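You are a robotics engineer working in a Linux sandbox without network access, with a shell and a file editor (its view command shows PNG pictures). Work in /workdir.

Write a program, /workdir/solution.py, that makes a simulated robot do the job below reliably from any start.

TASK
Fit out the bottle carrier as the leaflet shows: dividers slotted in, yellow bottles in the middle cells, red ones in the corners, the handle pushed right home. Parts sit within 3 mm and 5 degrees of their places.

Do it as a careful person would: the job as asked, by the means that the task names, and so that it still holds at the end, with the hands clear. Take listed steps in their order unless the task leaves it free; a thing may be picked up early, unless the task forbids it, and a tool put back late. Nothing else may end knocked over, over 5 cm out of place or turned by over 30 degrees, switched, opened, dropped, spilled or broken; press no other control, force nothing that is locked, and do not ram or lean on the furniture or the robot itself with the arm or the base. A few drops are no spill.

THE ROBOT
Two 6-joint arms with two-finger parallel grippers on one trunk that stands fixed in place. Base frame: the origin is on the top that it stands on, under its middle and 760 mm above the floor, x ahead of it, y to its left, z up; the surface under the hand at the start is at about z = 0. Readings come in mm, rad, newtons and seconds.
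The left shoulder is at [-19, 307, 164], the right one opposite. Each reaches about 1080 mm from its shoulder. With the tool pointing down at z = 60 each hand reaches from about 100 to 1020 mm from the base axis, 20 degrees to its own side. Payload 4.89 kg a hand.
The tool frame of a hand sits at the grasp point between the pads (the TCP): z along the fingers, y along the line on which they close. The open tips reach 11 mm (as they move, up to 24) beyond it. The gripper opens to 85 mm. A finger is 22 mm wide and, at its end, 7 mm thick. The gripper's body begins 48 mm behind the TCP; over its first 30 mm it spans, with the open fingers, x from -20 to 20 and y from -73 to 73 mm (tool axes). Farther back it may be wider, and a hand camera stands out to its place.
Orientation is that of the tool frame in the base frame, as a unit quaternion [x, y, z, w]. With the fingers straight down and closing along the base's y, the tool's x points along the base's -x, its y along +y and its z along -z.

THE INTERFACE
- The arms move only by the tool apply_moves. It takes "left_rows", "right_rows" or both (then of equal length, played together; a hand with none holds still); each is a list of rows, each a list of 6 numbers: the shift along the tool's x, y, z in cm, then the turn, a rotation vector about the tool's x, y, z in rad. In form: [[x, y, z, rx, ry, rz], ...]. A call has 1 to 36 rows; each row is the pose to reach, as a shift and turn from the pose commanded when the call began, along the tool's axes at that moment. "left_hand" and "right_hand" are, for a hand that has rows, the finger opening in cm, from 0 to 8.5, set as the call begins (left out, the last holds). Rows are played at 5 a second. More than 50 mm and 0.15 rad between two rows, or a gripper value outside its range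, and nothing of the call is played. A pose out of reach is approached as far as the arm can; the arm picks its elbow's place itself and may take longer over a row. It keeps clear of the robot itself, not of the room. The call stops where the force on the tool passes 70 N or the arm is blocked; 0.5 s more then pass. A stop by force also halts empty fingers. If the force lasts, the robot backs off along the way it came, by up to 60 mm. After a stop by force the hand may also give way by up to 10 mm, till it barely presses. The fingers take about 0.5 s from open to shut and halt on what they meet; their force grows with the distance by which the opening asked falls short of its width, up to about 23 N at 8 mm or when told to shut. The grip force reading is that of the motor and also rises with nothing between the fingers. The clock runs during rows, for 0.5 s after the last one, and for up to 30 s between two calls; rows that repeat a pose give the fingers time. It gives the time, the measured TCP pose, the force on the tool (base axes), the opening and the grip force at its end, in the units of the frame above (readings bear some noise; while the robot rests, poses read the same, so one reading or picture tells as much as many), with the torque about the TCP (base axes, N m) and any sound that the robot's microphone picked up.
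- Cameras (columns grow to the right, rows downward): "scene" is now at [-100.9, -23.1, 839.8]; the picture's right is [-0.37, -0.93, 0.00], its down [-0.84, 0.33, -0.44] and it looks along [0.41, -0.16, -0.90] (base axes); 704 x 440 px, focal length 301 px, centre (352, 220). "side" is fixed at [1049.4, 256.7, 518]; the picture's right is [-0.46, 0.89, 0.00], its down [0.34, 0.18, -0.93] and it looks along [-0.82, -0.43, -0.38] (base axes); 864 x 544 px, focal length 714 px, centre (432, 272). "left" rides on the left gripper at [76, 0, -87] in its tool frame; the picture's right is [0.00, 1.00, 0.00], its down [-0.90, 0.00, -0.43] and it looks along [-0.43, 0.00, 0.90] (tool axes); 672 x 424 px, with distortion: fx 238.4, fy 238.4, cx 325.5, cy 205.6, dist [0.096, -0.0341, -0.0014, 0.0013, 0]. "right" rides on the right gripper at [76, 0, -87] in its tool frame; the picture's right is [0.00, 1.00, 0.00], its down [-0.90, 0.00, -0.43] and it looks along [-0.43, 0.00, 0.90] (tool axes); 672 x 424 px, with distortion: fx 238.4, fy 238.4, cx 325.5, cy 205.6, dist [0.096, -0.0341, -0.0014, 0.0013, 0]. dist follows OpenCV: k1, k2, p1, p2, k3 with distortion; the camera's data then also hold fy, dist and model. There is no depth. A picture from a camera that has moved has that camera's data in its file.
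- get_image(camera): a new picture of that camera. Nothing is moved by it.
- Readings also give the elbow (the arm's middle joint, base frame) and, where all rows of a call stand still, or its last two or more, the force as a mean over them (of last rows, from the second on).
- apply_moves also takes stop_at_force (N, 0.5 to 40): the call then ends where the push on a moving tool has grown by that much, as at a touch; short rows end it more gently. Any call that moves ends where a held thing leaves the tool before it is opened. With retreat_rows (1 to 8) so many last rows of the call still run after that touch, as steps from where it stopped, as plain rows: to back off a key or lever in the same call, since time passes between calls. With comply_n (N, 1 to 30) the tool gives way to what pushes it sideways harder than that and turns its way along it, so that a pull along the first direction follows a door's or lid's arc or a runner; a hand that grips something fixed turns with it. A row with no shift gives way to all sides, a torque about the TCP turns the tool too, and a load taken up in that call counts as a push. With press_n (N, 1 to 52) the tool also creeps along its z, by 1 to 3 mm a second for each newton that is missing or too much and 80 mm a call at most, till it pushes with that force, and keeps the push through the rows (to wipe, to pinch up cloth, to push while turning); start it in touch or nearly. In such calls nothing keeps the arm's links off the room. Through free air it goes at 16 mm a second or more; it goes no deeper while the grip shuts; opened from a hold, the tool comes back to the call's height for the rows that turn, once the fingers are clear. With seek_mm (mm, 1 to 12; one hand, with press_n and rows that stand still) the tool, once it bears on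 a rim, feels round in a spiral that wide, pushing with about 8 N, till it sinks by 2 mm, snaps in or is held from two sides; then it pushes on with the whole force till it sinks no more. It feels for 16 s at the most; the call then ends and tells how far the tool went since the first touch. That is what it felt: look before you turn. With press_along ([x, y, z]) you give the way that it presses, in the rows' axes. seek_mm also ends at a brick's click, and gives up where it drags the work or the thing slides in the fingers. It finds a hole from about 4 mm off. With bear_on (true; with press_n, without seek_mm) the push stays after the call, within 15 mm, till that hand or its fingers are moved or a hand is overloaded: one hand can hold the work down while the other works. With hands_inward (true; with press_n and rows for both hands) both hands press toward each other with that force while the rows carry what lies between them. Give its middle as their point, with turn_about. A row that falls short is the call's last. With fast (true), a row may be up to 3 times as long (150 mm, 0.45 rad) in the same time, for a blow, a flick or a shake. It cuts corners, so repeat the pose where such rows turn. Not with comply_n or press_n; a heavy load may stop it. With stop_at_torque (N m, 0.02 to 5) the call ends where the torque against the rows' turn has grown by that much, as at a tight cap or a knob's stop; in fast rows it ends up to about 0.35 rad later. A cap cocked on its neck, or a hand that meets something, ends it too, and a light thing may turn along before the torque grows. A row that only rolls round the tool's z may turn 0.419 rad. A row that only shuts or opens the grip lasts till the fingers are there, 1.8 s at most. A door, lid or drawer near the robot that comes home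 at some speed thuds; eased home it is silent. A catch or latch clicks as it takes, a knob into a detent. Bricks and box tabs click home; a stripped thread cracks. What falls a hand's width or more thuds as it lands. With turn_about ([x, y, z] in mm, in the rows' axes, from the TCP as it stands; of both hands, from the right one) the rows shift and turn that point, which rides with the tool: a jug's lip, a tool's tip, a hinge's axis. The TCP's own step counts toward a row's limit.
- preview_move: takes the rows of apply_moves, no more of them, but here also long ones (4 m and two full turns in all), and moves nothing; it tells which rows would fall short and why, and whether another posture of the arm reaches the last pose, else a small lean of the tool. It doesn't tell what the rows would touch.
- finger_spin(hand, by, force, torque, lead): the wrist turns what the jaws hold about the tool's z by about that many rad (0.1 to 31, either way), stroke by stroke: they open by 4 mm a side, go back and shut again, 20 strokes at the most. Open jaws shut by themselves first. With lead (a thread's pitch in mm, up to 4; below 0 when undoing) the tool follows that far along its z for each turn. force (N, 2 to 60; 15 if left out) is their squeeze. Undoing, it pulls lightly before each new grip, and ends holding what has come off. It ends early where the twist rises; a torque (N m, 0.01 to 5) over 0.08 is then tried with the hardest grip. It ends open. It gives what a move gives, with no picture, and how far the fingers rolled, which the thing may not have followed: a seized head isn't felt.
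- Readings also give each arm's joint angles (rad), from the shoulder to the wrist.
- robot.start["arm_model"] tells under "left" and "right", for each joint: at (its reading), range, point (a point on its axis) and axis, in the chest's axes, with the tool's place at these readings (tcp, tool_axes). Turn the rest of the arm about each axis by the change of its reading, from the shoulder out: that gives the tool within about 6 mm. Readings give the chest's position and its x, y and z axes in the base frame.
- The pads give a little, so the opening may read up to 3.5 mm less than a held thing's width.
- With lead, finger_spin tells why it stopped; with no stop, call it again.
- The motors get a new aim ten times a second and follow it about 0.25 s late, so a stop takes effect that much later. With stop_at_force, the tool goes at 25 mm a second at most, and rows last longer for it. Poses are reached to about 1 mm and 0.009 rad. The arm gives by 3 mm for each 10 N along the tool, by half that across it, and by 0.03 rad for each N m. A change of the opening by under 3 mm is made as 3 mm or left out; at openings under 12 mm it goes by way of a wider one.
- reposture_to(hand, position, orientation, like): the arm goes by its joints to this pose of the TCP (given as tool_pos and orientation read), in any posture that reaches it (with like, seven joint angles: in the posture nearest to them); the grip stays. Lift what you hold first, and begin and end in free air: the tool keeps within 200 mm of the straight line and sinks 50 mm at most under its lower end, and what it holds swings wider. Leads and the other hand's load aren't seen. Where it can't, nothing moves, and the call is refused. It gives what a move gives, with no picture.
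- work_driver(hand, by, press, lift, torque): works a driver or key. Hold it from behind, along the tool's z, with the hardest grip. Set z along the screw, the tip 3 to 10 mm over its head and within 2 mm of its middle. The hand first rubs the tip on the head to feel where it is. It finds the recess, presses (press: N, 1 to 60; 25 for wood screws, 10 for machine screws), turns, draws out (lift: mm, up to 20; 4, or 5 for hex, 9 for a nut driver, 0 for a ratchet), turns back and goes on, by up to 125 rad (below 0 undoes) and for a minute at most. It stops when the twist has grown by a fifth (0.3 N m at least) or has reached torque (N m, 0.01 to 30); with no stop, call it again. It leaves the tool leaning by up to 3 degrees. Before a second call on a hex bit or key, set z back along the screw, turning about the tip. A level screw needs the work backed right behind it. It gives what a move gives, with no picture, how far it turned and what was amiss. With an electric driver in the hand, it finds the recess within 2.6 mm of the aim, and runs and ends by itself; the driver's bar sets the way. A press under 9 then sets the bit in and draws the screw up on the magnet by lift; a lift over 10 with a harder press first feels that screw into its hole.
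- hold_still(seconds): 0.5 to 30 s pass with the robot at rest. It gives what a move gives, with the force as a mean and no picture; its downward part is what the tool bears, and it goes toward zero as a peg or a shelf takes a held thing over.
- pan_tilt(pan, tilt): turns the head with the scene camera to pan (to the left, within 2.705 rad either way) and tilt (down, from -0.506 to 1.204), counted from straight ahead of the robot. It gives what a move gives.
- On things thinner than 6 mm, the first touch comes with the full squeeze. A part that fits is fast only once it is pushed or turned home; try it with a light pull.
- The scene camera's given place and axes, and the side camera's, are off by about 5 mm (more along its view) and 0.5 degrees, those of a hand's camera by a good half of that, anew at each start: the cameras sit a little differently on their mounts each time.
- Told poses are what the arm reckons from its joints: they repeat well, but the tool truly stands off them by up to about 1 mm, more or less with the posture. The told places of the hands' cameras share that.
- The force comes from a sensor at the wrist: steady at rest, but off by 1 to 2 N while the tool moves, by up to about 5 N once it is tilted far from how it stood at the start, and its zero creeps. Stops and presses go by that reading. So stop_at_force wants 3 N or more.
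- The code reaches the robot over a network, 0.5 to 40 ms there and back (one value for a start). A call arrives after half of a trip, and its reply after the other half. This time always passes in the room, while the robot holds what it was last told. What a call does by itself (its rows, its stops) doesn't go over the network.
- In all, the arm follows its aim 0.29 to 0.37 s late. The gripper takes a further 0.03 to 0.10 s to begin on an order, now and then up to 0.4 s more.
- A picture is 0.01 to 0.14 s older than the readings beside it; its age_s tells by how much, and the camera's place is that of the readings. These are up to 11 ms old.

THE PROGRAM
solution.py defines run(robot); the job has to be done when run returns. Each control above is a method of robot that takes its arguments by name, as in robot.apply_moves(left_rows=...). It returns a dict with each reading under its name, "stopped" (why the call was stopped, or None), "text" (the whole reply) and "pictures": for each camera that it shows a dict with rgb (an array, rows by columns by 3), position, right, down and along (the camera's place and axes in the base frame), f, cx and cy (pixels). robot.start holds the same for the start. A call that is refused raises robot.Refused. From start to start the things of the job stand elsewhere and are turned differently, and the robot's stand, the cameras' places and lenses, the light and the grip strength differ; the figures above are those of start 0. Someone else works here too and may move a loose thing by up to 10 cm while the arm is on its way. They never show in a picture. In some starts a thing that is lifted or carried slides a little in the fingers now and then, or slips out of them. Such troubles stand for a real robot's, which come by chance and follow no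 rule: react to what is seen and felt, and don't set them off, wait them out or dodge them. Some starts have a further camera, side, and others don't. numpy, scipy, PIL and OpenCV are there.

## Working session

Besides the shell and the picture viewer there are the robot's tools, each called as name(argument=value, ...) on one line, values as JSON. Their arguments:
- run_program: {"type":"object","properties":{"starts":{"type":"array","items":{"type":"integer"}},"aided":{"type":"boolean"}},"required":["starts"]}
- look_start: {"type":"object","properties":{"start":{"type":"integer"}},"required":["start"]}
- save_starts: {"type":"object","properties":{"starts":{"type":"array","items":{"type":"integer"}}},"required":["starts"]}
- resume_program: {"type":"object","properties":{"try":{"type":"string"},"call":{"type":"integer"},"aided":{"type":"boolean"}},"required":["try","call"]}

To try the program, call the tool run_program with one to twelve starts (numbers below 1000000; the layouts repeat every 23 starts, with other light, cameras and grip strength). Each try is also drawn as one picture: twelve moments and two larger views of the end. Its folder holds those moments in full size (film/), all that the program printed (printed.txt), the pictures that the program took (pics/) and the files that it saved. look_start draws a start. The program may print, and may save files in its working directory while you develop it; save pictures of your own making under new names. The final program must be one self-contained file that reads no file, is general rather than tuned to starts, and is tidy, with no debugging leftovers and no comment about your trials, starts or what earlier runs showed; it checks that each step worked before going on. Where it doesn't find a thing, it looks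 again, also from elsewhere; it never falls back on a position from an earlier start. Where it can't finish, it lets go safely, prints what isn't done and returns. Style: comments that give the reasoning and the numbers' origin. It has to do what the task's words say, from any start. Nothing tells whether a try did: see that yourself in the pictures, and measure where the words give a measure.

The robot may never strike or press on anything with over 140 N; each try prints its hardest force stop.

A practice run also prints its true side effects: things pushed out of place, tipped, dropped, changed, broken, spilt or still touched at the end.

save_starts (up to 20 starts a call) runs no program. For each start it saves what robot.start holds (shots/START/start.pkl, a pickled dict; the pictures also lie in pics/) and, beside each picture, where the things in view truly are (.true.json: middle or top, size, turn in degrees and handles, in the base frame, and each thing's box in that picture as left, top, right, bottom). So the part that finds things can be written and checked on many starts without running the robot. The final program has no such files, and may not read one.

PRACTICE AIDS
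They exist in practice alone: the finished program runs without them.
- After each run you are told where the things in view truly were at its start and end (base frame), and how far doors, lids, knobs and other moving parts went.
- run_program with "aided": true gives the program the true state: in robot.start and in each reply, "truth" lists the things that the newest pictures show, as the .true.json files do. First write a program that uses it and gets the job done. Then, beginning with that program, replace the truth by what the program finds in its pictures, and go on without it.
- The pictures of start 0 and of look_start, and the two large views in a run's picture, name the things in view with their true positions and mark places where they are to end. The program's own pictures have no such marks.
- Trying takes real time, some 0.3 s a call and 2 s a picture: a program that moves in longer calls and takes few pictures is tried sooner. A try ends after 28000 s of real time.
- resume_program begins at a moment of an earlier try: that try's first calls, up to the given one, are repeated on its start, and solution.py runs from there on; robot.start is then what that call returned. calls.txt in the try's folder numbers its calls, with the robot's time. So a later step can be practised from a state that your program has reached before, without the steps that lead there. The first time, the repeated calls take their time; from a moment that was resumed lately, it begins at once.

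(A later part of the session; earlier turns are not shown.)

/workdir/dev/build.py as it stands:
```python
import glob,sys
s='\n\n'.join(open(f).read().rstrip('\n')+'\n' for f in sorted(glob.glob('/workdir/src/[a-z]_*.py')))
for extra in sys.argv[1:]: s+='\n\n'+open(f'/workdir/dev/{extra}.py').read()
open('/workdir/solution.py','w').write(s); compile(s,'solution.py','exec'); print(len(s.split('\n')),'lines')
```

```bash
cd /workdir; cat src/i_job.py
```

```text
# ------------------------------------------------------------------ the job

ATTEMPTS = 8
GENTLE, FIRM = 8.0, 20.0        # N; the force sensor is off by up to 5 N while the arm moves
# How far a part may lie otherwise in the fingers, along and about the tool's axes: if it has not slid, if it has,
# and if it has slid far. The flat pads fix three of the six.
SLIDES = [(2, 0.8, 3, 0.5, 3, 0.4), (6, 0.8, 10, 0.5, 8, 0.4), (15, 0.8, 20, 0.5, 20, 0.4)]
# The width of a part's opening beyond its own, which is the stride of a search for it, and how far off (mm, degrees)
# the part may be measured though it is where it should be. Along their axes turned parts are measured badly.
STRIDE = {"long": 1.0, "short": 1.0, "bottle": 2.0, "handle": 4.0}
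LEEWAY = {"long": (2.5, 2), "short": (2.5, 2), "bottle": (8, 4), "handle": (6, 4)}
# The tries at one leg of a way: strides aside along the part's x and y, and the force at which it stops. A divider
# whose corner lands on a wall turns in the fingers from about 6 N on.
TRIES = [(0, 0, 6), (-1, 0, 6), (1, 0, 6), (0, 1, 7), (0, -1, 7), (-2, 0, 7), (2, 0, 7), (0, 0, 12)]


def name(kind, colour):
    return f"{kind} divider" if kind in SHEET_SIZE else f"{colour} {kind}" if colour else kind


class Job:
    def __init__(self, robot):
        self.body = Body(robot)
        self.scene = Scene(self.body)
        self.origin = None      # where the part in hand was taken from
        self.hold = None        # and how it is held
        self.spots = []         # where bottles have stood: known to be flat

    # ---------------------------------------------------------- taking a part

    def hands_for(self, part):
        """The hand on the part's side of the carrier comes first."""
        return HANDS if middle(part)[1] > self.scene.carrier.pose[1, 3] else HANDS[::-1]

    def reach(self, part, plan, hold):
        """Come down on a part in two stages with a look before each, as it may have been moved."""
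        body, hand = self.body, plan.hand

        def give_up(reason):
            body.shunned.append(goal)       # another grip gives another view and another way
            raise Mishap(reason)

        goal = part.pose @ plan.hold
        if body.travel(hand, descent(goal)[0], hold.opening):
            give_up("the hand did not get over it")
        for stage in (poised, partial(poised, distance=hold.feel)):
            if not self.scene.review(hand, part):
                give_up("it is not where it was")
            expected, goal = goal, part.pose @ plan.hold
            if max(gap(expected, goal)) > 15:
                raise Mishap("it has been moved")
            if body.room(hand, [poised(goal, distance) for distance in (0, 25, 55, 90)], hold.opening, but=[part], ground=-5) < 0:
                give_up("something is in the hand's way")
            if body.go(hand, raised(poised(goal), body.aim[hand][2, 3]), stage(goal), touch=GENTLE) and not hold.feel:
                give_up("the fingers met something on their way down")
        if hold.feel:
            body.go(hand, poised(goal, -hold.feel), step=3, touch=5)
            part.pose = body.tool(hand) @ inverse(plan.hold)

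    def take(self, part, plan, hold):
        self.reach(part, plan, hold)
        self.shut(part, plan, hold)
        if self.move(plan.hand, lifted(part.kind, self.origin), step=12):
            raise Mishap("it caught on something while it was lifted")

    def shut(self, part, plan, hold):
        self.body.grip(plan.hand, 0)
        if abs(self.body.width(plan.hand) - hold.width) > 3.5:
            raise Mishap("the fingers did not close on it")
        # The fingers centre the part between them, wherever the pictures had it.
        self.body.load[plan.hand], self.origin, self.hold = (part, plan.hold), part.pose, hold

    # ---------------------------------------------------------- carrying it

    def check_held(self, hand, trouble):
        if trouble == "lost" or self.body.width(hand) < 2.5:
            self.body.load[hand][0].pose, self.body.load[hand] = self.origin, None
            raise Mishap("it slipped from the fingers")
        return trouble

    def move(self, hand, *poses, **how):
        """Bring the part in hand through these poses. Returns as Body.play does."""
        return self.check_held(hand, self.body.go(hand, *(T @ self.body.load[hand][1] for T in poses), **how))

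    def carry(self, hand, where):
        """A bottle that is dropped stays upright up to 360 mm/s, a divider only up to 50, and the handle rolls on.
        So these two go at the 25 mm/s of a guarded move."""
        part, grip = self.body.load[hand]
        if self.check_held(hand, self.body.travel(hand, where @ grip, touch=None if part.kind == "bottle" else FIRM)):
            raise Mishap("it could not be carried over")

    def held_pose(self, hand):
        return self.body.tool(hand) @ inverse(self.body.load[hand][1])

    def measure_load(self, hand, view):
        """Find how the part lies in the fingers now; it turns about the middle of the pads."""
        part, tool = self.body.load[hand][0], self.body.tool(hand)
        fit = partial(Fit, [view], part, self.scene.things, pivot=tool @ shift(0, 0, 8))
        best = likelier(fit(SLIDES[0], search=False), fit(SLIDES[1]), 0.05)
        if not plain(best):
            best = likelier(best, fit(SLIDES[2]), 0.08)
        if seen(best):
            part.pose = best.pose
            self.body.load[hand] = (part, inverse(best.pose) @ tool)

    def sight(self, hand):
        """Measure the part in hand and the carrier in one picture, so that the camera's own error cancels."""
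        view = self.scene.look(hand)
        self.measure_load(hand, view)
        return self.scene.follow(view, self.scene.carrier)

    def passable(self, hand, way):
        """Whether the hand, as it holds the part now, has the reach and the room for a way."""
        body, (part, grip) = self.body, self.body.load[hand]
        path = [self.scene.carrier.pose @ T @ grip for T in way]
        return body.arms[hand].reaches(path, spare=0.8) and body.room(hand, path, body.width(hand), but=[part]) >= 0

    def arrive(self, hand, way):
        """Bring the part to where its way begins, following the carrier if it has been moved.

        Returns the way, spun about the part's axis if that or a slide in the fingers has made it necessary."""
        carrier = self.scene.carrier
        for _ in range(4):
            expected = carrier.pose
            self.carry(hand, expected @ way[0])
            found = self.sight(hand)
            if not found:
                self.move(hand, shift(0, 0, 100) @ expected @ way[0])
                found = self.sight(hand)
            for spin in sorted(self.hold.spins, key=abs):
                spun = [T @ turn(Z, spin) for T in way]
                if self.passable(hand, spun):
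                    break
            else:
                raise Mishap("its way has become too tight")
            way = spun
            if found and not spin and max(gap(expected, carrier.pose)) < 6:
                return way
        raise Mishap("the carrier is not where it was")

    def leg(self, hand, start, goal, home):
        """One leg of a way, checked by sight. If the part is stopped short, it is drawn back and tried a little aside.

        A leg that brings the part home is firmer, and creeps on past its goal until it meets the stop.
        Returns the step aside with which it got through."""
        part, carrier = self.body.load[hand][0], self.scene.carrier
        stations = straight(start, goal, 41)
        past = pose((LEEWAY[part.kind][0] + 2) * unit((goal - start)[:3, 3])) @ goal
        for attempt, (x, y, force) in enumerate(TRIES):
            frame, aside = carrier.pose, shift(STRIDE[part.kind] * x, STRIDE[part.kind] * y)
            if attempt:
                self.move(hand, frame @ start @ aside, touch=FIRM, twist=4)
            stopped = self.move(hand, frame @ start @ aside, frame @ goal @ aside, touch=force * (1 + home), twist=4)
            if home:
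                stopped = stopped or self.move(hand, frame @ past @ aside, step=2, touch=GENTLE)
                # A stop at the right depth tells more than a picture, in which little of a sunken part shows.
                if stopped and close(self.held_pose(hand), frame @ goal @ aside, LEEWAY[part.kind]):
                    return aside
            if stopped == "short":
                raise Mishap("its way has become too tight")
            # A touch may have pushed the carrier. From before the handle's hole only the head sees enough of it.
            if not self.sight(hand) and stopped and not self.scene.follow(self.scene.look("scene"), carrier):
                raise Mishap("the carrier is not where it was")
            if max(gap(frame, carrier.pose)) > 15:
                raise Mishap("the carrier has been moved")
            if close(part.pose, carrier.pose @ goal @ aside, LEEWAY[part.kind]):
                return aside
            reached = min(stations, key=lambda T: sum(gap(carrier.pose @ T, part.pose)))
            start = next(T for T in stations if sum(gap(T, reached)) < 14)
        raise Mishap("it did not go into its opening")

    def advance(self, hand, way, home):
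        """Along a way in the carrier's frame; if that fails, out again along it."""
        for k in range(1, len(way)):
            frame = self.scene.carrier.pose
            try:
                aside = self.leg(hand, way[k - 1], way[k], home and k == len(way) - 1)
                way = [T @ aside for T in way]
            except Mishap:
                if self.body.load[hand]:
                    self.move(hand, *(frame @ T for T in way[k - 1::-1]), touch=FIRM, twist=4)
                raise

    # ---------------------------------------------------------- letting go of it

    def release(self, hand):
        part = self.body.load[hand][0]
        part.pose, self.body.load[hand] = self.held_pose(hand), None
        self.body.grip(hand, self.hold.release)

    def rise(self, hand):
        self.body.go(hand, over(self.body.aim[hand], 30), step=25)

    def set_down(self, hand, where):
        """Lower the part in hand onto a free spot, and let go of it once it rests on something."""
        self.carry(hand, lifted(self.body.load[hand][0].kind, where))
        for height in (25, -8):
            self.measure_load(hand, self.scene.look(hand))
            if self.move(hand, raised(where, self.held_pose(hand)[2, 3]), shift(0, 0, height) @ where, touch=GENTLE):
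                break
        self.release(hand)
        # Off the part the way the fingers came onto it, then back along them: a leaning hand must not brush it as it rises.
        off = pose(10 * (where @ inverse(self.origin))[:3, 2]) @ self.body.aim[hand]
        self.body.go(hand, off, off @ shift(0, 0, -50), step=20)
        self.rise(hand)

    def let_go(self):
        """Put back whatever is in a hand, or else down where the hand is, and lift both hands clear."""
        for hand in HANDS:
            for back in (True, False):
                try:
                    if self.body.load[hand]:
                        here = self.held_pose(hand)
                        self.move(hand, lifted(self.body.load[hand][0].kind, here, CLEAR, 0), step=20)
                        self.set_down(hand, self.origin if back else raised(here, self.origin[2, 3]))
                except Mishap as mishap:
                    print(f"While putting a part back: {mishap}.")
            if self.body.tool(hand)[2, 3] < CLEAR + 25 and not self.body.load[hand]:
                self.body.grip(hand, min(self.body.width(hand) + 15, 85))
                self.rise(hand)

    # ---------------------------------------------------------- the steps

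    def no_room(self, purpose):
        """With no other grip left, those that have failed before get another chance."""
        self.body.shunned.clear()
        return Mishap(f"there is no room to {purpose}")

    def turn_over(self, part, hold, ways):
        """Take a part and set it down at the end of one of the ways. Tells whether there was room to do so."""
        others = [thing for thing in self.body.things if thing is not part]
        ways = [way for way in ways if clearance(place_balls(way[-1], PART_BALLS[part.kind]), others) > 15]
        _, plan = choose(self.body, self.hands_for(part), part, hold, np.eye(4), ways)
        if plan:
            self.take(part, plan, hold)
            self.set_down(plan.hand, plan.way[-1])
        return bool(plan)

    def drag(self, part, spot):
        """Slide a lying divider to a spot under two finger tips, which hold it better than the table does."""
        hold, across = HOLDS["pressed " + part.kind], pose(spot - middle(part) * (1, 1, 0))
        _, plan = choose(self.body, self.hands_for(part), part, hold, np.eye(4), [[part.pose, across @ part.pose]], carried=False)
        if plan:
            self.reach(part, plan, hold)
            pressed = shift(0, 0, -1.5) @ self.body.tool(plan.hand)     # about 5 N, by the arm's give
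            self.body.go(plan.hand, pressed, across @ pressed, step=8)
            part.pose = across @ part.pose
            self.rise(plan.hand)
        return bool(plan)

    def stand_up(self, part):
        """Put a fallen part back on its foot: before the carrier, or a bottle also where another one stood."""
        spots = list(place(raised(self.scene.carrier.pose, 0), [(0, 165, 0), (60, 165, 0), (-60, 165, 0)]))
        if part.kind == "bottle":
            return self.turn_over(part, HOLDS["fallen bottle"], ways_down("bottle", self.spots + spots))
        (length, height), upended = SHEET_SIZE[part.kind], HOLDS["upended " + part.kind]
        ways = [way for way in ways_down(part.kind, spots, shift(height / 2, 0, length / 2) @ turn(Y, -90))
                if any(merit(self.body, hand, descent(way[-1] @ grip), upended.opening, part) > 8
                       for hand in HANDS for grip in upended.grips)]
        upend = partial(self.turn_over, part, HOLDS["fallen " + part.kind], ways)
        if not (on_end(part) or upend() or (self.drag(part, spots[0]) and upend())):
            return False
        return self.turn_over(part, upended, ways_down(part.kind, spots))

    def pick(self, kind, colour, seat):
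        """The handiest loose part of its sort, and a plan to bring it to its seat."""
        carrier = self.scene.carrier
        parts = [part for part in self.scene.loose() if (part.kind, part.colour) == (kind, colour)]
        if not parts:
            raise Mishap("it was not found")
        if kind != "handle" and not any(map(upright, parts)) and not self.stand_up(parts[0]):
            raise self.no_room("stand it up")
        most, best = -np.inf, None
        for part in sorted(parts, key=lambda part: -middle(part)[0]):     # the front row first, which frees the way for the rest
            if most < AMPLE - 6 and (kind == "handle" or upright(part)):
                ways = open_ways(kind, seat, carrier.pose, [thing for thing in self.body.things if thing is not part])
                score, plan = choose(self.body, self.hands_for(part), part, HOLDS[kind], carrier.pose, ways)
                if score > most:
                    most, best = score, (part, plan)
        if not best:
            raise self.no_room("take it and bring it to its place")
        return best

    def put_in(self, kind, colour, seat):
        """Bring a part into its seat, or the handle half way. Returns the hand that did it."""
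        part, plan = self.pick(kind, colour, seat)
        self.take(part, plan, HOLDS[kind])
        if kind == "bottle":
            self.spots.append(self.origin[:3, 3])
        self.advance(plan.hand, self.arrive(plan.hand, plan.way), home=kind != "handle")
        self.release(plan.hand)
        self.rise(plan.hand)
        self.body.things.remove(part)
        return plan.hand

    def press(self, hand, spot, force):
        """Press on a spot with shut fingers. Tells how far above it they came to rest, or None if there is no room."""
        body = self.body
        pads = [spot @ hand_down((0, 0, tip_reach(0)), yaw) for yaw in range(0, 360, 30)]
        pads = [T for T in pads if body.room(hand, [shift(0, 0, z) @ T for z in (10, 60, 140)], 0) > 5]
        pad = min(pads, key=lambda T: abs(body.arms[hand].joints(T)[5] - body.joints(hand)[5]), default=None)
        if pad is None or body.travel(hand, over(pad), 0):
            return None
        body.go(hand, shift(0, 0, -6) @ pad, touch=force)
        height = body.tool(hand)[2, 3] - pad[2, 3]
        self.rise(hand)
        return height

    def press_down(self, hand, kind, seat):
        """Feel for a divider's top in its middle. One that is wedged too high is pressed at both ends, which frees it."""
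        length, height = SHEET_SIZE[kind]
        for share, force in ((0, 12), (0.35, 25), (-0.35, 25), (0, 30)):
            # The carrier stands on the table, whose height the arm knows better than any camera.
            high = self.press(hand, raised(self.scene.carrier.pose, 0) @ seat @ shift(share * length, 0, height), force)
            if share == 0 and high is not None and high < 2:
                return high > -3
        raise Mishap("it is stuck above its place")

    def overlooks(self):
        """Tool poses high over the carrier: across it, and along it with the camera over the place of the handle's knob."""
        where = self.scene.carrier.pose
        return [hand_down(place(where, (u, 0, 300)), heading(where[:3, 0]) + yaw, 10) for u, yaw in ((15, 90), (50, 180))]

    def push_home(self, hand):
        """Take the half-threaded handle again inside the carrier, and push it through the second hole up to its knob.

        Tells whether it was found in the first hole."""
        body, scene, hold = self.body, self.scene, HOLDS["threaded handle"]
        views = scene.look_from(hand, self.overlooks())
        if not views or not scene.follow(views[0], scene.carrier):
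            raise Mishap("the carrier is not where it was")
        # It may have tipped in the hole, whose play allows 10 degrees, and after a mishap it may be anywhere along it.
        hole = scene.carrier.pose @ shift((END_INNER + END_OUTER) / 2, 0, HOLE_HEIGHT)
        fits = [Fit(views, Thing("handle", scene.carrier.pose @ threaded(u)), scene.things, (20, 1, 1, 0, 11, 11), hole)
                for u in (BALANCED + 40, BALANCED, BALANCED - 40, HOME + 10)]
        # Its wood shows little against the carrier's, but the knob's green leaves no doubt.
        fits = [fit for fit in fits if any(shows_colour(view, fit.thing, fit.pose) for view in views)]
        if not fits:
            return False
        fit = max(fits, key=lambda fit: fit.support)
        part, tip = Thing("handle", fit.pose), place(inverse(scene.carrier.pose), fit.pose[:3, 3])[0]
        _, plan = choose(body, [hand], part, hold, scene.carrier.pose, ways_in("threaded handle", None), carried=False)
        if not plan:
            raise self.no_room("take it again")
        goal = part.pose @ plan.hold
        if body.travel(hand, poised(goal, 70), hold.opening) or body.go(hand, goal, touch=GENTLE):
            body.shunned.append(goal)
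            raise Mishap("the fingers met something on their way down")
        self.shut(part, plan, hold)
        level = shift(max(tip, HOME + 2) - plan.way[0][0, 3]) @ plan.way[0]
        try:
            self.advance(hand, [level, *(T for T in plan.way if T[0, 3] < level[0, 3])], home=True)
        finally:
            if body.load[hand]:
                self.release(hand)
                self.rise(hand)
        return True

    def shows(self, hand, part):
        """Whether a part is seen in its seat: from where the hand is, or else from over the carrier."""
        scene, seat = self.scene, inverse(self.scene.carrier.pose) @ part.pose
        for T in (None, *self.overlooks()):
            if T is None or not self.body.travel(hand, T):
                view = scene.look(hand)
                scene.follow(view, scene.carrier)
                part.pose = scene.carrier.pose @ seat
                fit = Fit([view], part, scene.things, (5, 5, 5, 0, 0, 0), pose(middle(part)))
                # The task allows 3 mm. A bottle's cell keeps it within that, but it is measured about 1.5 mm worse.
                near = np.linalg.norm((fit.pose - part.pose)[:2, 3]) < (4.5 if part.kind == "bottle" else 3)
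                if near and seen(fit) and shows_colour(view, part, fit.pose):
                    return True
        return False

    def settle(self, hand, kind, colour, seat):
        """Finish a part that is in or on its seat, and check it. Tells whether it is in its place now."""
        part = Thing(kind, self.scene.carrier.pose @ seat, colour)
        if kind in SHEET_SIZE:
            there = self.press_down(hand, kind, seat)
        else:
            there = (kind == "bottle" or self.push_home(hand)) and self.shows(hand, part)
        if there:
            self.scene.things.append(part)
            self.scene.seats[part] = seat
        return there

    def step(self, steps):
        """Do the first of these steps. Returns the index of the one that got done."""
        kind, colour, seat = steps[0]
        for attempt in range(ATTEMPTS):
            try:
                # A part that is gone after a mishap may have dropped into its seat, or into another one for its sort.
                for index, step in enumerate(steps):
                    if attempt and step[:2] == (kind, colour) and self.scene.missing(kind, colour) and self.settle("left", *step):
                        return index
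                if self.settle(self.put_in(kind, colour, seat), kind, colour, seat):
                    return 0
                raise Mishap("it is not in its place")
            except (Mishap, self.body.robot.Refused) as mishap:
                print(f"The {name(kind, colour)}: {mishap}. Looking again.")
            self.let_go()
            self.scene.survey()
        raise Stuck(f"the {name(kind, colour)} could not be put in")


def run(robot):
    job = Job(robot)
    left = list(STEPS)
    try:
        job.scene.survey(first=True)
        while left:
            left.pop(job.step(left))
        for hand in HANDS:
            job.body.park(hand)
    except (Stuck, robot.Refused) as trouble:
        print(f"Stopped: {trouble}.")
        job.let_go()
    print("Not done: " + ", ".join(name(*step[:2]) for step in left) + "." if left else "The carrier is fitted out.")
```

```bash
cd /workdir/dev; cat tail.py; cat brief.sh; python resume.py 036_start121 79 x_bias
```

```text
# ---- development logging only
import pickle as _pk, sys as _sys, time as _tm, traceback as _tb
_L=open('log.txt','w'); _S={'n':0,'truth':None}
def _log(*a): print(*a,file=_L,flush=True)
def _r(v,n=1): return np.round(np.asarray(v,float),n).tolist()
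def _stack():
    f=_sys._getframe(2); out=[]
    while f and f.f_code.co_name!='run':
        n=f.f_code.co_name
        if n not in('play','follow','go','move','<listcomp>','_look','step','put_in','wrapped','look_from') or (n=='follow' and 'view' in f.f_locals): out.append(n)
        f=f.f_back
    return '<'.join(out[:3])
class _Logged:
    def __init__(s,robot): s.r=robot; s.start=robot.start; s.Refused=robot.Refused
    def __getattr__(s,k): return getattr(s.r,k)
    def apply_moves(s,**a):
        n=s.r.apply_moves(**a); h='left' if 'left_rows' in a else 'right'
        extra=[l for l in n['text'].split('\n') if not l.startswith(('left_','right_','chest','head','t:','left joints','right joints','truth'))]
        ex=' '.join(extra).replace('the force on the tool changed by as much as was asked; the commanded pose now lies on the row\'s line, as far along as the tool got','TOUCH')
        _log(f"  {h[0]} t{n['t']} n{len(a[h+'_rows'])} f{a.get('stop_at_force','')} p{n[h+'_tool_pos']} F{n[h+'_force']} M{n[h+'_torque']} w{n[h+'_width']} {_stack()}",ex[:200])
        return n
    def reposture_to(s,**a):
        try: n=s.r.reposture_to(**a)
        except s.Refused as e: _log('REPOSTURE refused',e); raise
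        h=a['hand']; _log('REPOSTURE',h,n['t'],n[h+'_tool_pos'],n[h+'_joint angles'],_r(a['like'],2),n['stopped']); return n
    def get_image(s,camera):
        r=s.r.get_image(camera=camera); _S['pic']=dict(r['pictures'][camera]); _S['truth']=r.get('truth'); return r
_NAMES={'long':'long divider','short':'short divider','handle':'carrier handle','carrier':'bottle carrier'}
def _err(th):
    ts=[t for t in _S['truth'] or [] if t['name']==(_NAMES.get(th.kind) or f'small {th.colour} bottle')]
    if not ts: return ''
    t=min(ts,key=lambda t:np.linalg.norm(middle(th)-t['centre']))
    out=f"ERR{_r(middle(th)-t['centre'])} tilt {t['tilt']}/{angle_between(th.pose[:3,2],Z):.1f}"
    if th.kind in('carrier','long','short'): out+=f" dyaw {(heading(th.pose[:3,0])-t['yaw']+90)%180-90:.1f}"
    return out
_look0=Scene.look
def _look(self,camera):
    v=_look0(self,camera); p=_S['pic']; _S['n']+=1; b=self.body; tag=_stack(); al=self.things+[l[0] for l in b.load.values() if l and l[0] not in self.things]
    p.update(truth=_S['truth'],camera=camera,mount=self.mounts[camera],now={k:x for k,x in b.now.items() if k not in('pictures','truth','arm_model')},
             things=[(t.kind,t.pose,t.colour,t in self.seats) for t in al],load={h:(al.index(l[0]),l[1]) for h,l in b.load.items() if l})
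    nm=f"{_S['n']:03d}_{tag.split('<')[0]}"; _pk.dump(p,open(nm+'.pkl','wb')); _log('PIC',nm,camera,tag,'cpu %.0f'%_tm.process_time()); return v
Scene.look=_look
_fit0=Fit.__init__
def _fit(self,views,thing,*a,**k):
    _fit0(self,views,thing,*a,**k); tag=_stack()
    if 'discover' not in tag and 'calibrate' not in tag and 'verify' not in tag:
        _log(f"      fit {thing.kind} s{self.support:.2f} n{self.count} {_r(self.numbers)} sd{_r(getattr(self,'spread',0),2)} {_err(Thing(thing.kind,self.pose,thing.colour))} {tag.split('<')[0]}")
Fit.__init__=_fit
def _wrap(owner,nm,after):
    f=getattr(owner,nm) if owner else globals()[nm]
    def wrapped(*a,**k):
        r=f(*a,**k); after(r,*a,**k); return r
    setattr(owner,nm,wrapped) if owner else globals().__setitem__(nm,wrapped)
def _after_survey(r,self,**k):
    for t in self.things[1:]: _log('   KNOWN',t.kind,t.colour,_r(middle(t)),'seated' if t in self.seats else '')
_wrap(Scene,'survey',_after_survey)
_wrap(Scene,'discover',lambda r,self,views,nm,*a,**k:_log('      discover',nm,len(views),r and (round(r.support,2),r.count,_r(middle(Thing(r.thing.kind,r.pose))))))
_wrap(None,'choose',lambda r,body,hands,part,*a,**k:_log('CHOSE',part.kind,_r(middle(part),0),round(r[0],1),r[1] and (r[1].hand,_r(r[1].hold[:3,3],0),'lean',_r(angle_between((part.pose@r[1].hold)[:3,2],-Z),0)),'cpu %.0f'%_tm.process_time()))
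_wrap(Job,'settle',lambda r,self,*a:_log('SETTLED',r))
_wrap(Job,'press',lambda r,self,*a:_log('PRESSED',r))
_step0=Job.step
def _step(self,steps):
    a=steps[0]; _log('=== STEP',a[:2],_r(a[2][:3,3])); return _step0(self,steps)
Job.step=_step
_print=print
def print(*a,**k):
    _print(*a,**k)
    if 'file' not in k: _log('>>>',*a)
_run=run
def run(robot):
    try: _run(_Logged(robot))
    except Exception: print(_tb.format_exc())
#!/bin/bash
# brief.sh RUN FROM TO : compact log
sed -n "${2:-1},${3:-\$}p" /workdir/runs/$1/log.txt | grep -v "KNOWN\|<survey\|discover.*np.float\|^PIC.*survey" | sed -e 's/ sd\[[^]]*\]//' -e 's/<_step//' -e 's/ M\[[^]]*\]//' -e 's/ cpu [0-9]*//' -e 's/stopped in row/row/' -e 's/ (left hand)//' -e 's/ (right hand)//' -e 's/      fit/   f/' -e 's/, /,/g' | cut -c1-${W:-170}
1992 lines
try 036_start121 call 240
```

resume_program(try="036_start121", call=240, aided=true)

```text
start 121: the program ran to its end; ended at 843 s after 108 calls; force stops 0; side effects: none; picture: runs/037_start121/film.png
truly, at the start (base frame, mm): long divider middle [376.0, 159.0, 52.0], turned -92.0 degrees; short divider middle [253.0, 173.0, 60.0], turned -2.0 degrees; short divider middle [250.0, 83.0, 60.0], turned -2.0 degrees; carrier handle middle [149.0, 164.0, 31.0], turned 178.0 degrees; small red bottle middle [318.0, -409.0, 97.0], turned -107.0 degrees; small yellow bottle middle [304.0, -496.0, 97.0], turned -94.0 degrees; small red bottle middle [436.0, -365.0, 28.0], turned -162.0 degrees; small red bottle middle [223.0, -498.0, 97.0], turned -107.0 degrees; small yellow bottle middle [224.0, -321.0, 97.0], turned -90.0 degrees; small red bottle middle [224.0, -409.0, 97.0], turned -73.0 degrees; bottle carrier leaflet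 middle [561.0, -445.0, 133.0], turned -89.0 degrees; bottle board middle [270.0, -409.0, 7.0], turned -90.0 degrees; bottle carrier middle [225.0, -117.0, 110.0], turned -90.0 degrees; divider board middle [271.0, 162.0, 19.0], turned -92.0 degrees; glass middle [606.0, 121.0, 45.0], turned 166.0 degrees; water carafe middle [610.0, 228.0, 105.0], turned 180.0 degrees
truly, at the end (base frame, mm): long divider middle [226.0, -107.0, 46.0], turned -89.0 degrees; short divider middle [226.0, -74.0, 54.0], turned 1.0 degrees; short divider middle [227.0, -139.0, 54.0], turned 1.0 degrees; carrier handle middle [226.0, -109.0, 199.0], turned -179.0 degrees; small red bottle middle [195.0, -173.0, 91.0], turned -62.0 degrees; small yellow bottle middle [193.0, -107.0, 91.0], turned -18.0 degrees; small red bottle middle [259.0, -41.0, 91.0], turned -177.0 degrees; small red bottle middle [193.0, -41.0, 91.0], turned -122.0 degrees; small yellow bottle middle [260.0, -106.0, 91.0], turned -45.0 degrees; small red bottle middle [260.0, -170.0, 91.0], turned -13.0 degrees; bottle carrier middle [226.0, -107.0, 110.0], turned -89.0 degrees; bottle board middle [270.0, -409.0, 7.0], turned -90.0 degrees; divider board middle [271.0, 162.0, 19.0], turned -92.0 degrees
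step done 0
```

```bash
cd /workdir/dev; W=200 ./brief.sh 037_start121 | tail -n 120
```

```text
   f carrier s0.77 n496 [-2.6,0.3,-0.4,-0.3] ERR[0.4,-2.3,-1.4] tilt 0/0.0 dyaw 0.1 fit
   f carrier s0.80 n497 [-3.7,0.2,-0.3,-0.1] ERR[0.3,-1.2,-1.3] tilt 0/0.0 dyaw 0.2 fit
  r t764.2 n4 f20.0 p[237.4,-395.0,222.4] F[0.1,0.7,-0.3] w15.6 leg<advance 
  r t766.4 n7 f7 p[237.3,-379.0,221.8] F[-0.4,-0.9,-0.2] w15.6 leg<advance row 5: TOUCH
PIC 029_sight right sight<leg<advance
   f handle s0.60 n139 [0.2,0.1,0.2,-0.1,0.1,-0.2] ERR[-0.6,-0.6,-0.9] tilt 94/92.9 measure_load
   f handle s0.60 n140 [0.2,0.1,0.6,-0.1,0.2,-0.2] ERR[-0.9,-0.6,-1.4] tilt 94/92.8 measure_load
BIAS tip [-3.9,0.0,-8.0]
   f carrier s0.30 n73 [0.1,0.0,-0.1,-0.0] ERR[0.4,-4.3,-1.5] tilt 0/0.0 dyaw -0.9 fit
   f carrier s0.65 n69 [-5.9,-0.2,0.3,0.4] ERR[0.2,1.7,-1.2] tilt 0/0.0 dyaw -0.5 fit
PIC 030_leg scene leg<advance
   f carrier s0.82 n497 [-2.9,0.2,-0.5,0.0] ERR[0.6,-1.4,-1.9] tilt 0/0.0 dyaw -0.9 fit
   f carrier s0.83 n500 [-3.7,0.1,-0.4,0.2] ERR[0.5,-0.5,-1.8] tilt 0/0.0 dyaw -0.7 fit
  r t768.4 n4 f20.0 p[232.0,-391.7,206.4] F[0.0,-0.2,-0.5] w15.6 leg<advance 
  r t771.2 n7 f7 p[232.1,-357.7,206.0] F[0.1,-0.3,0.4] w15.6 leg<advance 
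PIC 031_sight right sight<leg<advance
   f handle s0.63 n136 [-0.1,0.0,0.1,-0.0,-0.0,-0.1] ERR[-0.3,-0.2,-0.6] tilt 94/93.2 measure_load
   f handle s0.63 n136 [-0.1,0.0,0.2,-0.0,0.0,-0.1] ERR[-0.4,-0.2,-0.7] tilt 94/93.2 measure_load
BIAS tip [-3.9,0.0,-8.0]
   f carrier s0.32 n72 [-0.1,0.0,0.2,-0.1] ERR[0.6,-1.3,-1.7] tilt 0/0.0 dyaw -1.0 fit
   f carrier s0.63 n70 [-4.2,-0.2,0.3,0.3] ERR[0.4,2.8,-1.6] tilt 0/0.0 dyaw -0.5 fit
  r t776.1 n9 f6 p[231.3,-277.2,206.7] F[-0.6,3.3,1.5] w16.1 leg<advance row 7: TOUCH
PIC 032_sight right sight<leg<advance
   f handle s0.33 n105 [-0.0,-0.2,0.3,0.0,-0.6,0.0] ERR[-2.1,0.4,-4.1] tilt 98/93.4 measure_load
   f handle s0.57 n102 [1.2,-0.3,0.9,-0.0,-5.4,-0.2] ERR[-1.0,-0.1,-1.8] tilt 98/97.8 measure_load
   f handle s0.61 n101 [1.2,-0.3,-0.5,-0.0,-6.5,-0.2] ERR[-0.1,-0.3,0.2] tilt 98/98.8 measure_load
BIAS tip [-3.9,0.8,-8.0]
   f carrier s0.34 n147 [0.1,0.1,-0.3,-0.6] ERR[0.7,-1.5,-2.2] tilt 0/0.0 dyaw -1.5 fit
   f carrier s0.57 n144 [-3.2,-0.9,0.8,0.5] ERR[-0.3,1.8,-1.1] tilt 0/0.0 dyaw -0.4 fit
      discover carrier 1 None
  r t778.6 n5 f20.0 p[234.3,-288.9,211.8] F[-4.4,1.8,0.5] w16.1 leg<advance 
  r t780.7 n8 f6 p[234.5,-273.4,212.4] F[-1.0,1.7,1.1] w16.1 leg<advance row 5: TOUCH
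PIC 033_sight right sight<leg<advance
   f handle s0.59 n100 [-0.2,0.0,0.1,-0.0,-0.1,-0.2] ERR[-0.4,0.4,-1.6] tilt 94/92.9 measure_load
   f handle s0.57 n99 [-0.3,0.1,-1.3,-0.0,-1.6,-0.2] ERR[0.6,0.6,0.6] tilt 94/94.3 measure_load
BIAS tip [-3.9,-0.1,-8.0]
   f carrier s0.58 n139 [0.2,-0.0,0.2,0.1] ERR[-0.3,1.7,-0.9] tilt 0/0.0 dyaw -0.4 fit
   f carrier s0.57 n139 [0.3,-0.0,0.3,0.1] ERR[-0.4,1.5,-0.8] tilt 0/0.0 dyaw -0.3 fit
  r t782.5 n4 f20.0 p[232.7,-285.1,204.7] F[-3.8,6.0,3.8] w16.4 leg<advance 
  r t784.1 n8 f6 p[231.7,-284.1,204.7] F[-4.6,4.9,2.5] w16.4 leg<advance row 5: TOUCH
PIC 034_sight right sight<leg<advance
   f handle s0.42 n104 [0.3,0.0,0.4,-0.0,-0.5,0.0] ERR[-2.6,0.5,-5.4] tilt 99/93.3 measure_load
   f handle s0.59 n91 [1.1,-0.1,2.3,-0.0,-3.7,-0.2] ERR[-2.5,0.5,-5.3] tilt 99/96.2 measure_load
BIAS tip [-3.9,0.3,-8.0]
   f carrier s0.62 n112 [-0.0,-0.0,0.2,0.1] ERR[-0.3,1.7,-0.8] tilt 0/0.0 dyaw -0.3 fit
   f carrier s0.62 n112 [-0.0,-0.1,0.2,0.1] ERR[-0.4,1.7,-0.8] tilt 0/0.0 dyaw -0.3 fit
  r t785.9 n4 f20.0 p[237.8,-296.6,208.9] F[-4.5,2.0,1.2] w17.7 leg<advance 
  r t788.2 n8 f7 p[237.0,-278.0,209.2] F[-6.5,2.6,2.7] w17.2 leg<advance row 5: TOUCH
PIC 035_sight right sight<leg<advance
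   f handle s0.16 n90 [-0.6,-0.1,-0.2,0.0,-0.1,-0.0] ERR[0.2,0.1,-5.6] tilt 96/93.1 measure_load
   f handle s0.16 n89 [-0.8,-0.1,-3.7,0.0,-0.7,-0.0] ERR[1.9,0.1,-2.2] tilt 96/93.7 measure_load
   f handle s0.17 n96 [2.5,-0.0,-15.7,-0.0,5.9,-0.0] ERR[5.1,-5.8,4.4] tilt 96/87.9 measure_load
BIAS tip [-3.9,-0.2,-8.0]
   f carrier s0.58 n116 [-0.1,-0.0,0.1,0.0] ERR[-0.4,1.8,-0.6] tilt 0/0.0 dyaw -0.3 fit
   f carrier s0.59 n117 [-0.3,-0.0,0.0,0.0] ERR[-0.4,2.0,-0.7] tilt 0/0.0 dyaw -0.3 fit
  r t790.1 n4 f20.0 p[233.2,-289.6,211.7] F[-1.9,1.7,-0.2] w16.1 leg<advance 
  r t793.6 n8 f7 p[233.1,-241.1,213.3] F[-0.2,0.6,0.4] w15.6 leg<advance row 8: TOUCH
PIC 036_sight right sight<leg<advance
   f handle s0.58 n89 [-0.6,0.5,-0.4,-0.0,-0.5,0.1] ERR[-3.1,-0.0,-4.5] tilt 95/92.8 measure_load
   f handle s0.61 n88 [-0.5,0.5,-2.1,-0.0,-1.7,0.2] ERR[-2.0,-0.0,-2.2] tilt 95/93.9 measure_load
BIAS tip [-3.8,-0.1,-8.1]
   f carrier s0.63 n156 [0.0,0.1,0.3,-0.1] ERR[-0.2,1.8,-0.3] tilt 0/0.0 dyaw -0.3 fit
   f carrier s0.63 n156 [-0.0,0.3,0.3,-0.1] ERR[-0.1,1.8,-0.3] tilt 0/0.0 dyaw -0.4 fit
  r t795.4 n4 f20.0 p[235.6,-251.5,217.0] F[-3.9,2.6,-3.3] w15.6 leg<advance 
  r t797.5 n7 f7 p[235.7,-235.8,217.0] F[-4.9,-1.8,-2.2] w15.6 leg<advance 
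PIC 037_sight right sight<leg<advance
   f handle s0.54 n91 [-1.0,-0.3,-1.6,0.0,1.7,0.2] ERR[-1.1,0.6,-1.5] tilt 90/91.1 measure_load
   f handle s0.69 n102 [-1.1,-0.3,-3.1,0.0,2.0,0.2] ERR[-0.4,0.5,-0.3] tilt 90/90.9 measure_load
BIAS tip [-3.9,-0.4,-8.0]
   f carrier s0.69 n161 [0.2,0.2,-0.0,0.0] ERR[0.0,1.6,-0.4] tilt 0/0.0 dyaw -0.3 fit
   f carrier s0.70 n161 [0.3,0.3,0.0,-0.0] ERR[0.1,1.5,-0.3] tilt 0/0.0 dyaw -0.4 fit
  r t799.8 n4 f p[235.5,-235.8,216.7] F[0.0,-0.1,-0.2] w40.8 grip<release 
  r t801.6 n6 f p[237.0,-234.9,268.5] F[0.6,0.4,-0.8] w40.8 rise<trial 
  r t805.4 n16 f p[226.6,-120.7,300.3] F[-0.5,0.5,-0.6] w40.8 travel<push_home<settle 
PIC 038_push_home right push_home<settle
  r t809.2 n16 f p[227.0,-155.1,300.3] F[-0.8,0.4,-0.3] w40.8 travel<push_home<settle 
PIC 039_push_home right push_home<settle
   f carrier s0.67 n414 [0.1,-1.0,0.1,-0.0] ERR[-1.0,1.5,-0.2] tilt 0/0.0 dyaw -0.4 fit
   f carrier s0.67 n414 [0.1,-1.0,0.1,-0.0] ERR[-1.0,1.5,-0.2] tilt 0/0.0 dyaw -0.4 fit
   f handle s0.49 n250 [-6.0,0.1,-0.1,0.3,-0.2] ERR[-0.6,-33.5,-0.5] tilt 90/90.3 push_home
   f handle s0.69 n291 [0.5,0.0,0.1,-0.0,-0.2] ERR[-0.9,-0.0,-0.2] tilt 90/90.0 push_home
   f handle s0.48 n309 [22.0,-0.0,-0.0,0.1,-0.2] ERR[-1.0,18.5,-0.2] tilt 90/90.1 push_home
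   f handle s0.41 n249 [-20.5,0.1,-0.1,0.8,-0.1] ERR[-1.8,98.0,1.0] tilt 90/90.8 push_home
CHOSE handle [226.0,-196.0,199.0] 11.5 ('right',[-12.0,0.0,48.0],'lean',0.0)
  r t816.2 n28 f p[226.2,-123.4,281.2] F[-0.6,-0.7,-0.2] w31.7 travel<push_home<settle 
  r t819.8 n5 f8.0 p[226.2,-122.7,211.2] F[-0.1,0.0,0.3] w31.7 push_home<settle 
  r t821.4 n4 f p[226.2,-122.7,211.2] F[-0.1,0.0,0.4] w15.6 grip<shut<push_home 
  r t824.9 n8 f6 p[224.5,-73.0,210.5] F[0.0,-0.4,0.1] w15.6 leg<advance<push_home 
PIC 040_sight right sight<leg<advance
   f handle s0.61 n74 [0.5,-0.3,0.1,0.0,-0.4,-0.0] ERR[-1.0,0.4,0.2] tilt 90/89.4 measure_load
   f handle s0.58 n73 [0.3,-0.3,0.2,0.0,-0.9,0.0] ERR[-1.0,0.2,0.7] tilt 90/88.9 measure_load
   f carrier s0.56 n259 [0.4,0.0,0.2,0.1] ERR[-0.9,1.1,-0.0] tilt 0/0.0 dyaw -0.3 fit
   f carrier s0.57 n259 [0.4,0.0,0.2,0.1] ERR[-0.9,1.0,-0.0] tilt 0/0.0 dyaw -0.3 fit
      discover carrier 1 (0.47,319,[225.0,-105.9,110.1])
  r t828.1 n7 f6 p[224.8,-48.3,211.3] F[-0.9,-0.2,1.0] w15.6 leg<advance<push_home 
PIC 041_sight right sight<leg<advance
   f handle s0.60 n62 [0.1,-0.2,-0.0,0.0,-0.1,-0.0] ERR[-0.9,0.3,0.5] tilt 90/89.8 measure_load
   f handle s0.60 n62 [0.1,-0.2,-0.2,0.0,-0.1,-0.0] ERR[-0.9,0.4,0.7] tilt 90/89.8 measure_load
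   f carrier s0.62 n315 [0.3,-0.0,0.1,-0.0] ERR[-1.0,0.8,0.1] tilt 0/0.0 dyaw -0.3 fit
   f carrier s0.62 n315 [0.3,-0.1,0.1,-0.0] ERR[-1.0,0.8,0.1] tilt 0/0.0 dyaw -0.3 fit
  r t830.4 n7 f12 p[224.4,-36.8,211.4] F[-1.0,-0.7,0.1] w15.6 leg<advance<push_home 
  r t831.6 n7 f8.0 p[224.4,-36.8,211.4] F[-1.1,-1.3,-0.1] w15.6 leg<advance<push_home row 4: TOUCH
  r t833.2 n4 f p[224.4,-36.8,211.4] F[-0.9,-0.6,0.0] w32.5 grip<release<push_home 
  r t835.1 n6 f p[224.4,-36.8,268.1] F[-0.2,-0.2,-0.6] w32.5 rise<push_home<settle 
PIC 042_shows right shows<settle
   f carrier s0.66 n366 [0.1,-0.1,-0.2,-0.0] ERR[-1.1,0.7,-0.0] tilt 0/0.0 dyaw -0.4 fit
   f carrier s0.66 n366 [0.1,-0.1,-0.2,-0.0] ERR[-1.1,0.7,-0.0] tilt 0/0.0 dyaw -0.4 fit
   f handle s0.74 n108 [-1.2,-0.0,0.3] ERR[-1.3,0.5,-0.2] tilt 90/90.0 shows
  r t839.0 n16 f p[225.3,-121.3,299.8] F[-0.8,0.6,0.2] w32.5 travel<shows<settle 
PIC 043_shows right shows<settle
   f carrier s0.68 n407 [-0.5,0.4,-0.3,0.0] ERR[-0.7,1.2,-0.3] tilt 0/0.0 dyaw -0.3 fit
   f carrier s0.68 n407 [-0.6,0.4,-0.3,0.0] ERR[-0.7,1.3,-0.4] tilt 0/0.0 dyaw -0.3 fit
   f handle s0.66 n112 [-0.8,-2.2,0.6] ERR[-0.5,-1.2,-0.3] tilt 90/90.0 shows
  r t843.0 n16 f p[225.7,-155.9,300.2] F[-0.5,0.3,-0.1] w32.5 travel<shows<settle 
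PIC 044_shows right shows<settle
   f carrier s0.66 n330 [-0.4,-0.2,0.0,-0.0] ERR[-0.9,1.6,-0.3] tilt 0/0.0 dyaw -0.4 fit
   f carrier s0.66 n331 [-0.4,-0.2,0.0,-0.0] ERR[-0.9,1.7,-0.3] tilt 0/0.0 dyaw -0.4 fit
   f handle s0.79 n132 [-1.0,-1.6,-0.2] ERR[-0.9,-0.2,-1.0] tilt 90/90.0 shows
SETTLED True
>>> step done 0
```

```bash
cd /workdir/dev; W=200 ./brief.sh 037_start121 | head -n -118 | grep -v "   f " | tail -n 70
```

```text
  r t623.4 n19 f p[398.4,-288.1,729.1] F[-1.2,-0.6,-0.8] w46.0 travel<park<look_down 
  r t633.7 n15 f p[399.4,-286.4,729.9] F[-1.0,-0.8,-1.2] w46.0 travel<park<travel 
      discover bottle 5 None
      discover bottle 5 None
      discover fallen bottle 5 None
      discover fallen bottle 5 None
      discover bottle 9 None
      discover bottle 9 None
      discover fallen bottle 9 None
      discover fallen bottle 9 None
  l t661.0 n15 f p[398.8,286.9,730.3] F[-0.1,0.9,-0.4] w0.0 travel<park<travel 
      discover bottle 13 None
      discover bottle 13 None
      discover fallen bottle 13 None
      discover fallen bottle 13 None
=== STEP ('handle',None) [-118.0,0.0,199.0]
CHOSE handle [148.0,164.0,32.0] 4.2 ('right',[-17.0,2.0,163.0],'lean',13.0)
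  r t686.5 n22 f p[156.8,121.6,269.3] F[-0.3,-0.1,0.1] w35.9 travel<reach<take 
PIC 014_review right review<reach<take
  r t694.7 n10 f8.0 p[157.3,121.1,103.6] F[-0.1,-0.2,-0.1] w35.9 reach<take 
PIC 015_review right review<reach<take
  r t698.5 n8 f8.0 p[149.2,121.8,49.3] F[-0.6,0.3,-0.4] w35.9 reach<take 
  r t700.2 n4 f p[149.2,121.8,49.2] F[-0.4,0.6,-0.1] w16.1 grip<shut<take 
  r t702.0 n6 f p[149.7,121.5,83.9] F[0.0,0.0,-0.6] w16.1 take<trial 
  r t730.1 n31 f20.0 p[351.5,-219.5,214.3] F[0.7,0.4,-0.6] w16.1 travel<carry<arrive 
PIC 016_sight right sight<arrive
BIAS tip [-3.9,-0.4,-8.0]
  r t739.6 n11 f6 p[283.2,-400.6,214.9] F[0.4,0.3,-0.9] w16.1 leg<advance 
PIC 017_sight right sight<leg<advance
BIAS tip [-3.9,0.0,-8.0]
  r t743.4 n8 f6 p[233.2,-400.4,214.5] F[0.1,0.1,-0.3] w16.1 leg<advance 
PIC 018_sight right sight<leg<advance
BIAS tip [-4.0,0.0,-8.0]
  r t745.9 n7 f6 p[233.1,-386.0,214.9] F[0.0,-0.5,-0.1] w16.1 leg<advance row 5: TOUCH
PIC 019_sight right sight<leg<advance
BIAS tip [-3.9,0.1,-8.0]
PIC 020_leg scene leg<advance
  r t747.8 n4 f20.0 p[233.1,-399.7,219.8] F[0.0,0.3,-0.7] w16.1 leg<advance 
  r t749.9 n7 f6 p[233.0,-385.6,219.4] F[0.2,-0.4,-0.4] w16.1 leg<advance row 5: TOUCH
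PIC 021_sight right sight<leg<advance
BIAS tip [-4.0,0.1,-8.0]
PIC 022_leg scene leg<advance
  r t751.9 n4 f20.0 p[231.1,-399.0,211.7] F[0.1,0.1,-0.5] w16.1 leg<advance 
  r t754.1 n7 f6 p[230.7,-383.0,211.0] F[0.2,0.9,-0.8] w16.1 leg<advance row 6: TOUCH
PIC 023_sight right sight<leg<advance
BIAS tip [-3.9,-0.0,-8.0]
PIC 024_leg scene leg<advance
  r t756.1 n4 f20.0 p[235.8,-395.3,213.6] F[-0.4,0.2,0.0] w16.1 leg<advance 
  r t758.1 n7 f7 p[236.2,-384.9,213.5] F[0.2,0.6,-0.9] w15.6 leg<advance row 5: TOUCH
PIC 025_sight right sight<leg<advance
BIAS tip [-3.9,0.1,-8.0]
PIC 026_leg scene leg<advance
  r t760.0 n4 f20.0 p[231.8,-398.6,215.8] F[1.0,0.8,-1.0] w15.6 leg<advance 
  r t762.2 n7 f7 p[231.3,-381.2,215.5] F[0.1,0.6,-0.9] w15.6 leg<advance row 5: TOUCH
PIC 027_sight right sight<leg<advance
BIAS tip [-3.9,0.0,-8.0]
PIC 028_leg scene leg<advance
```

View /workdir/runs/037_start121/film.png

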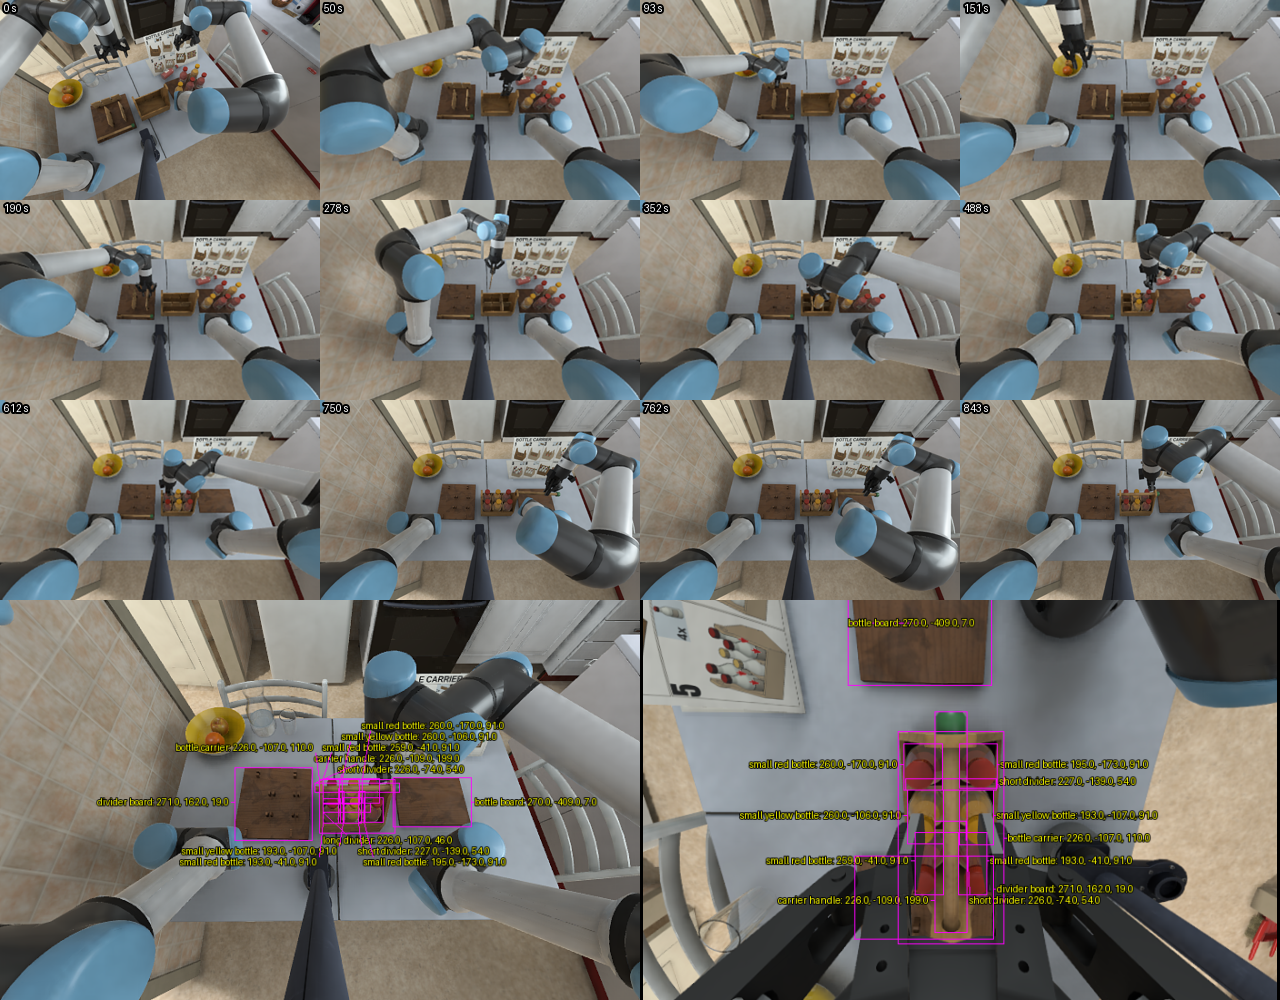

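```bash
cd /workdir; rm -rf src_v5; cp -r src src_v5; python dev/build.py tail; df -h /workdir | tail -1; du -sh runs
```

```text
1963 lines
/dev/vda        252G  8.2G   73G  11% /
6.0G	runs
```

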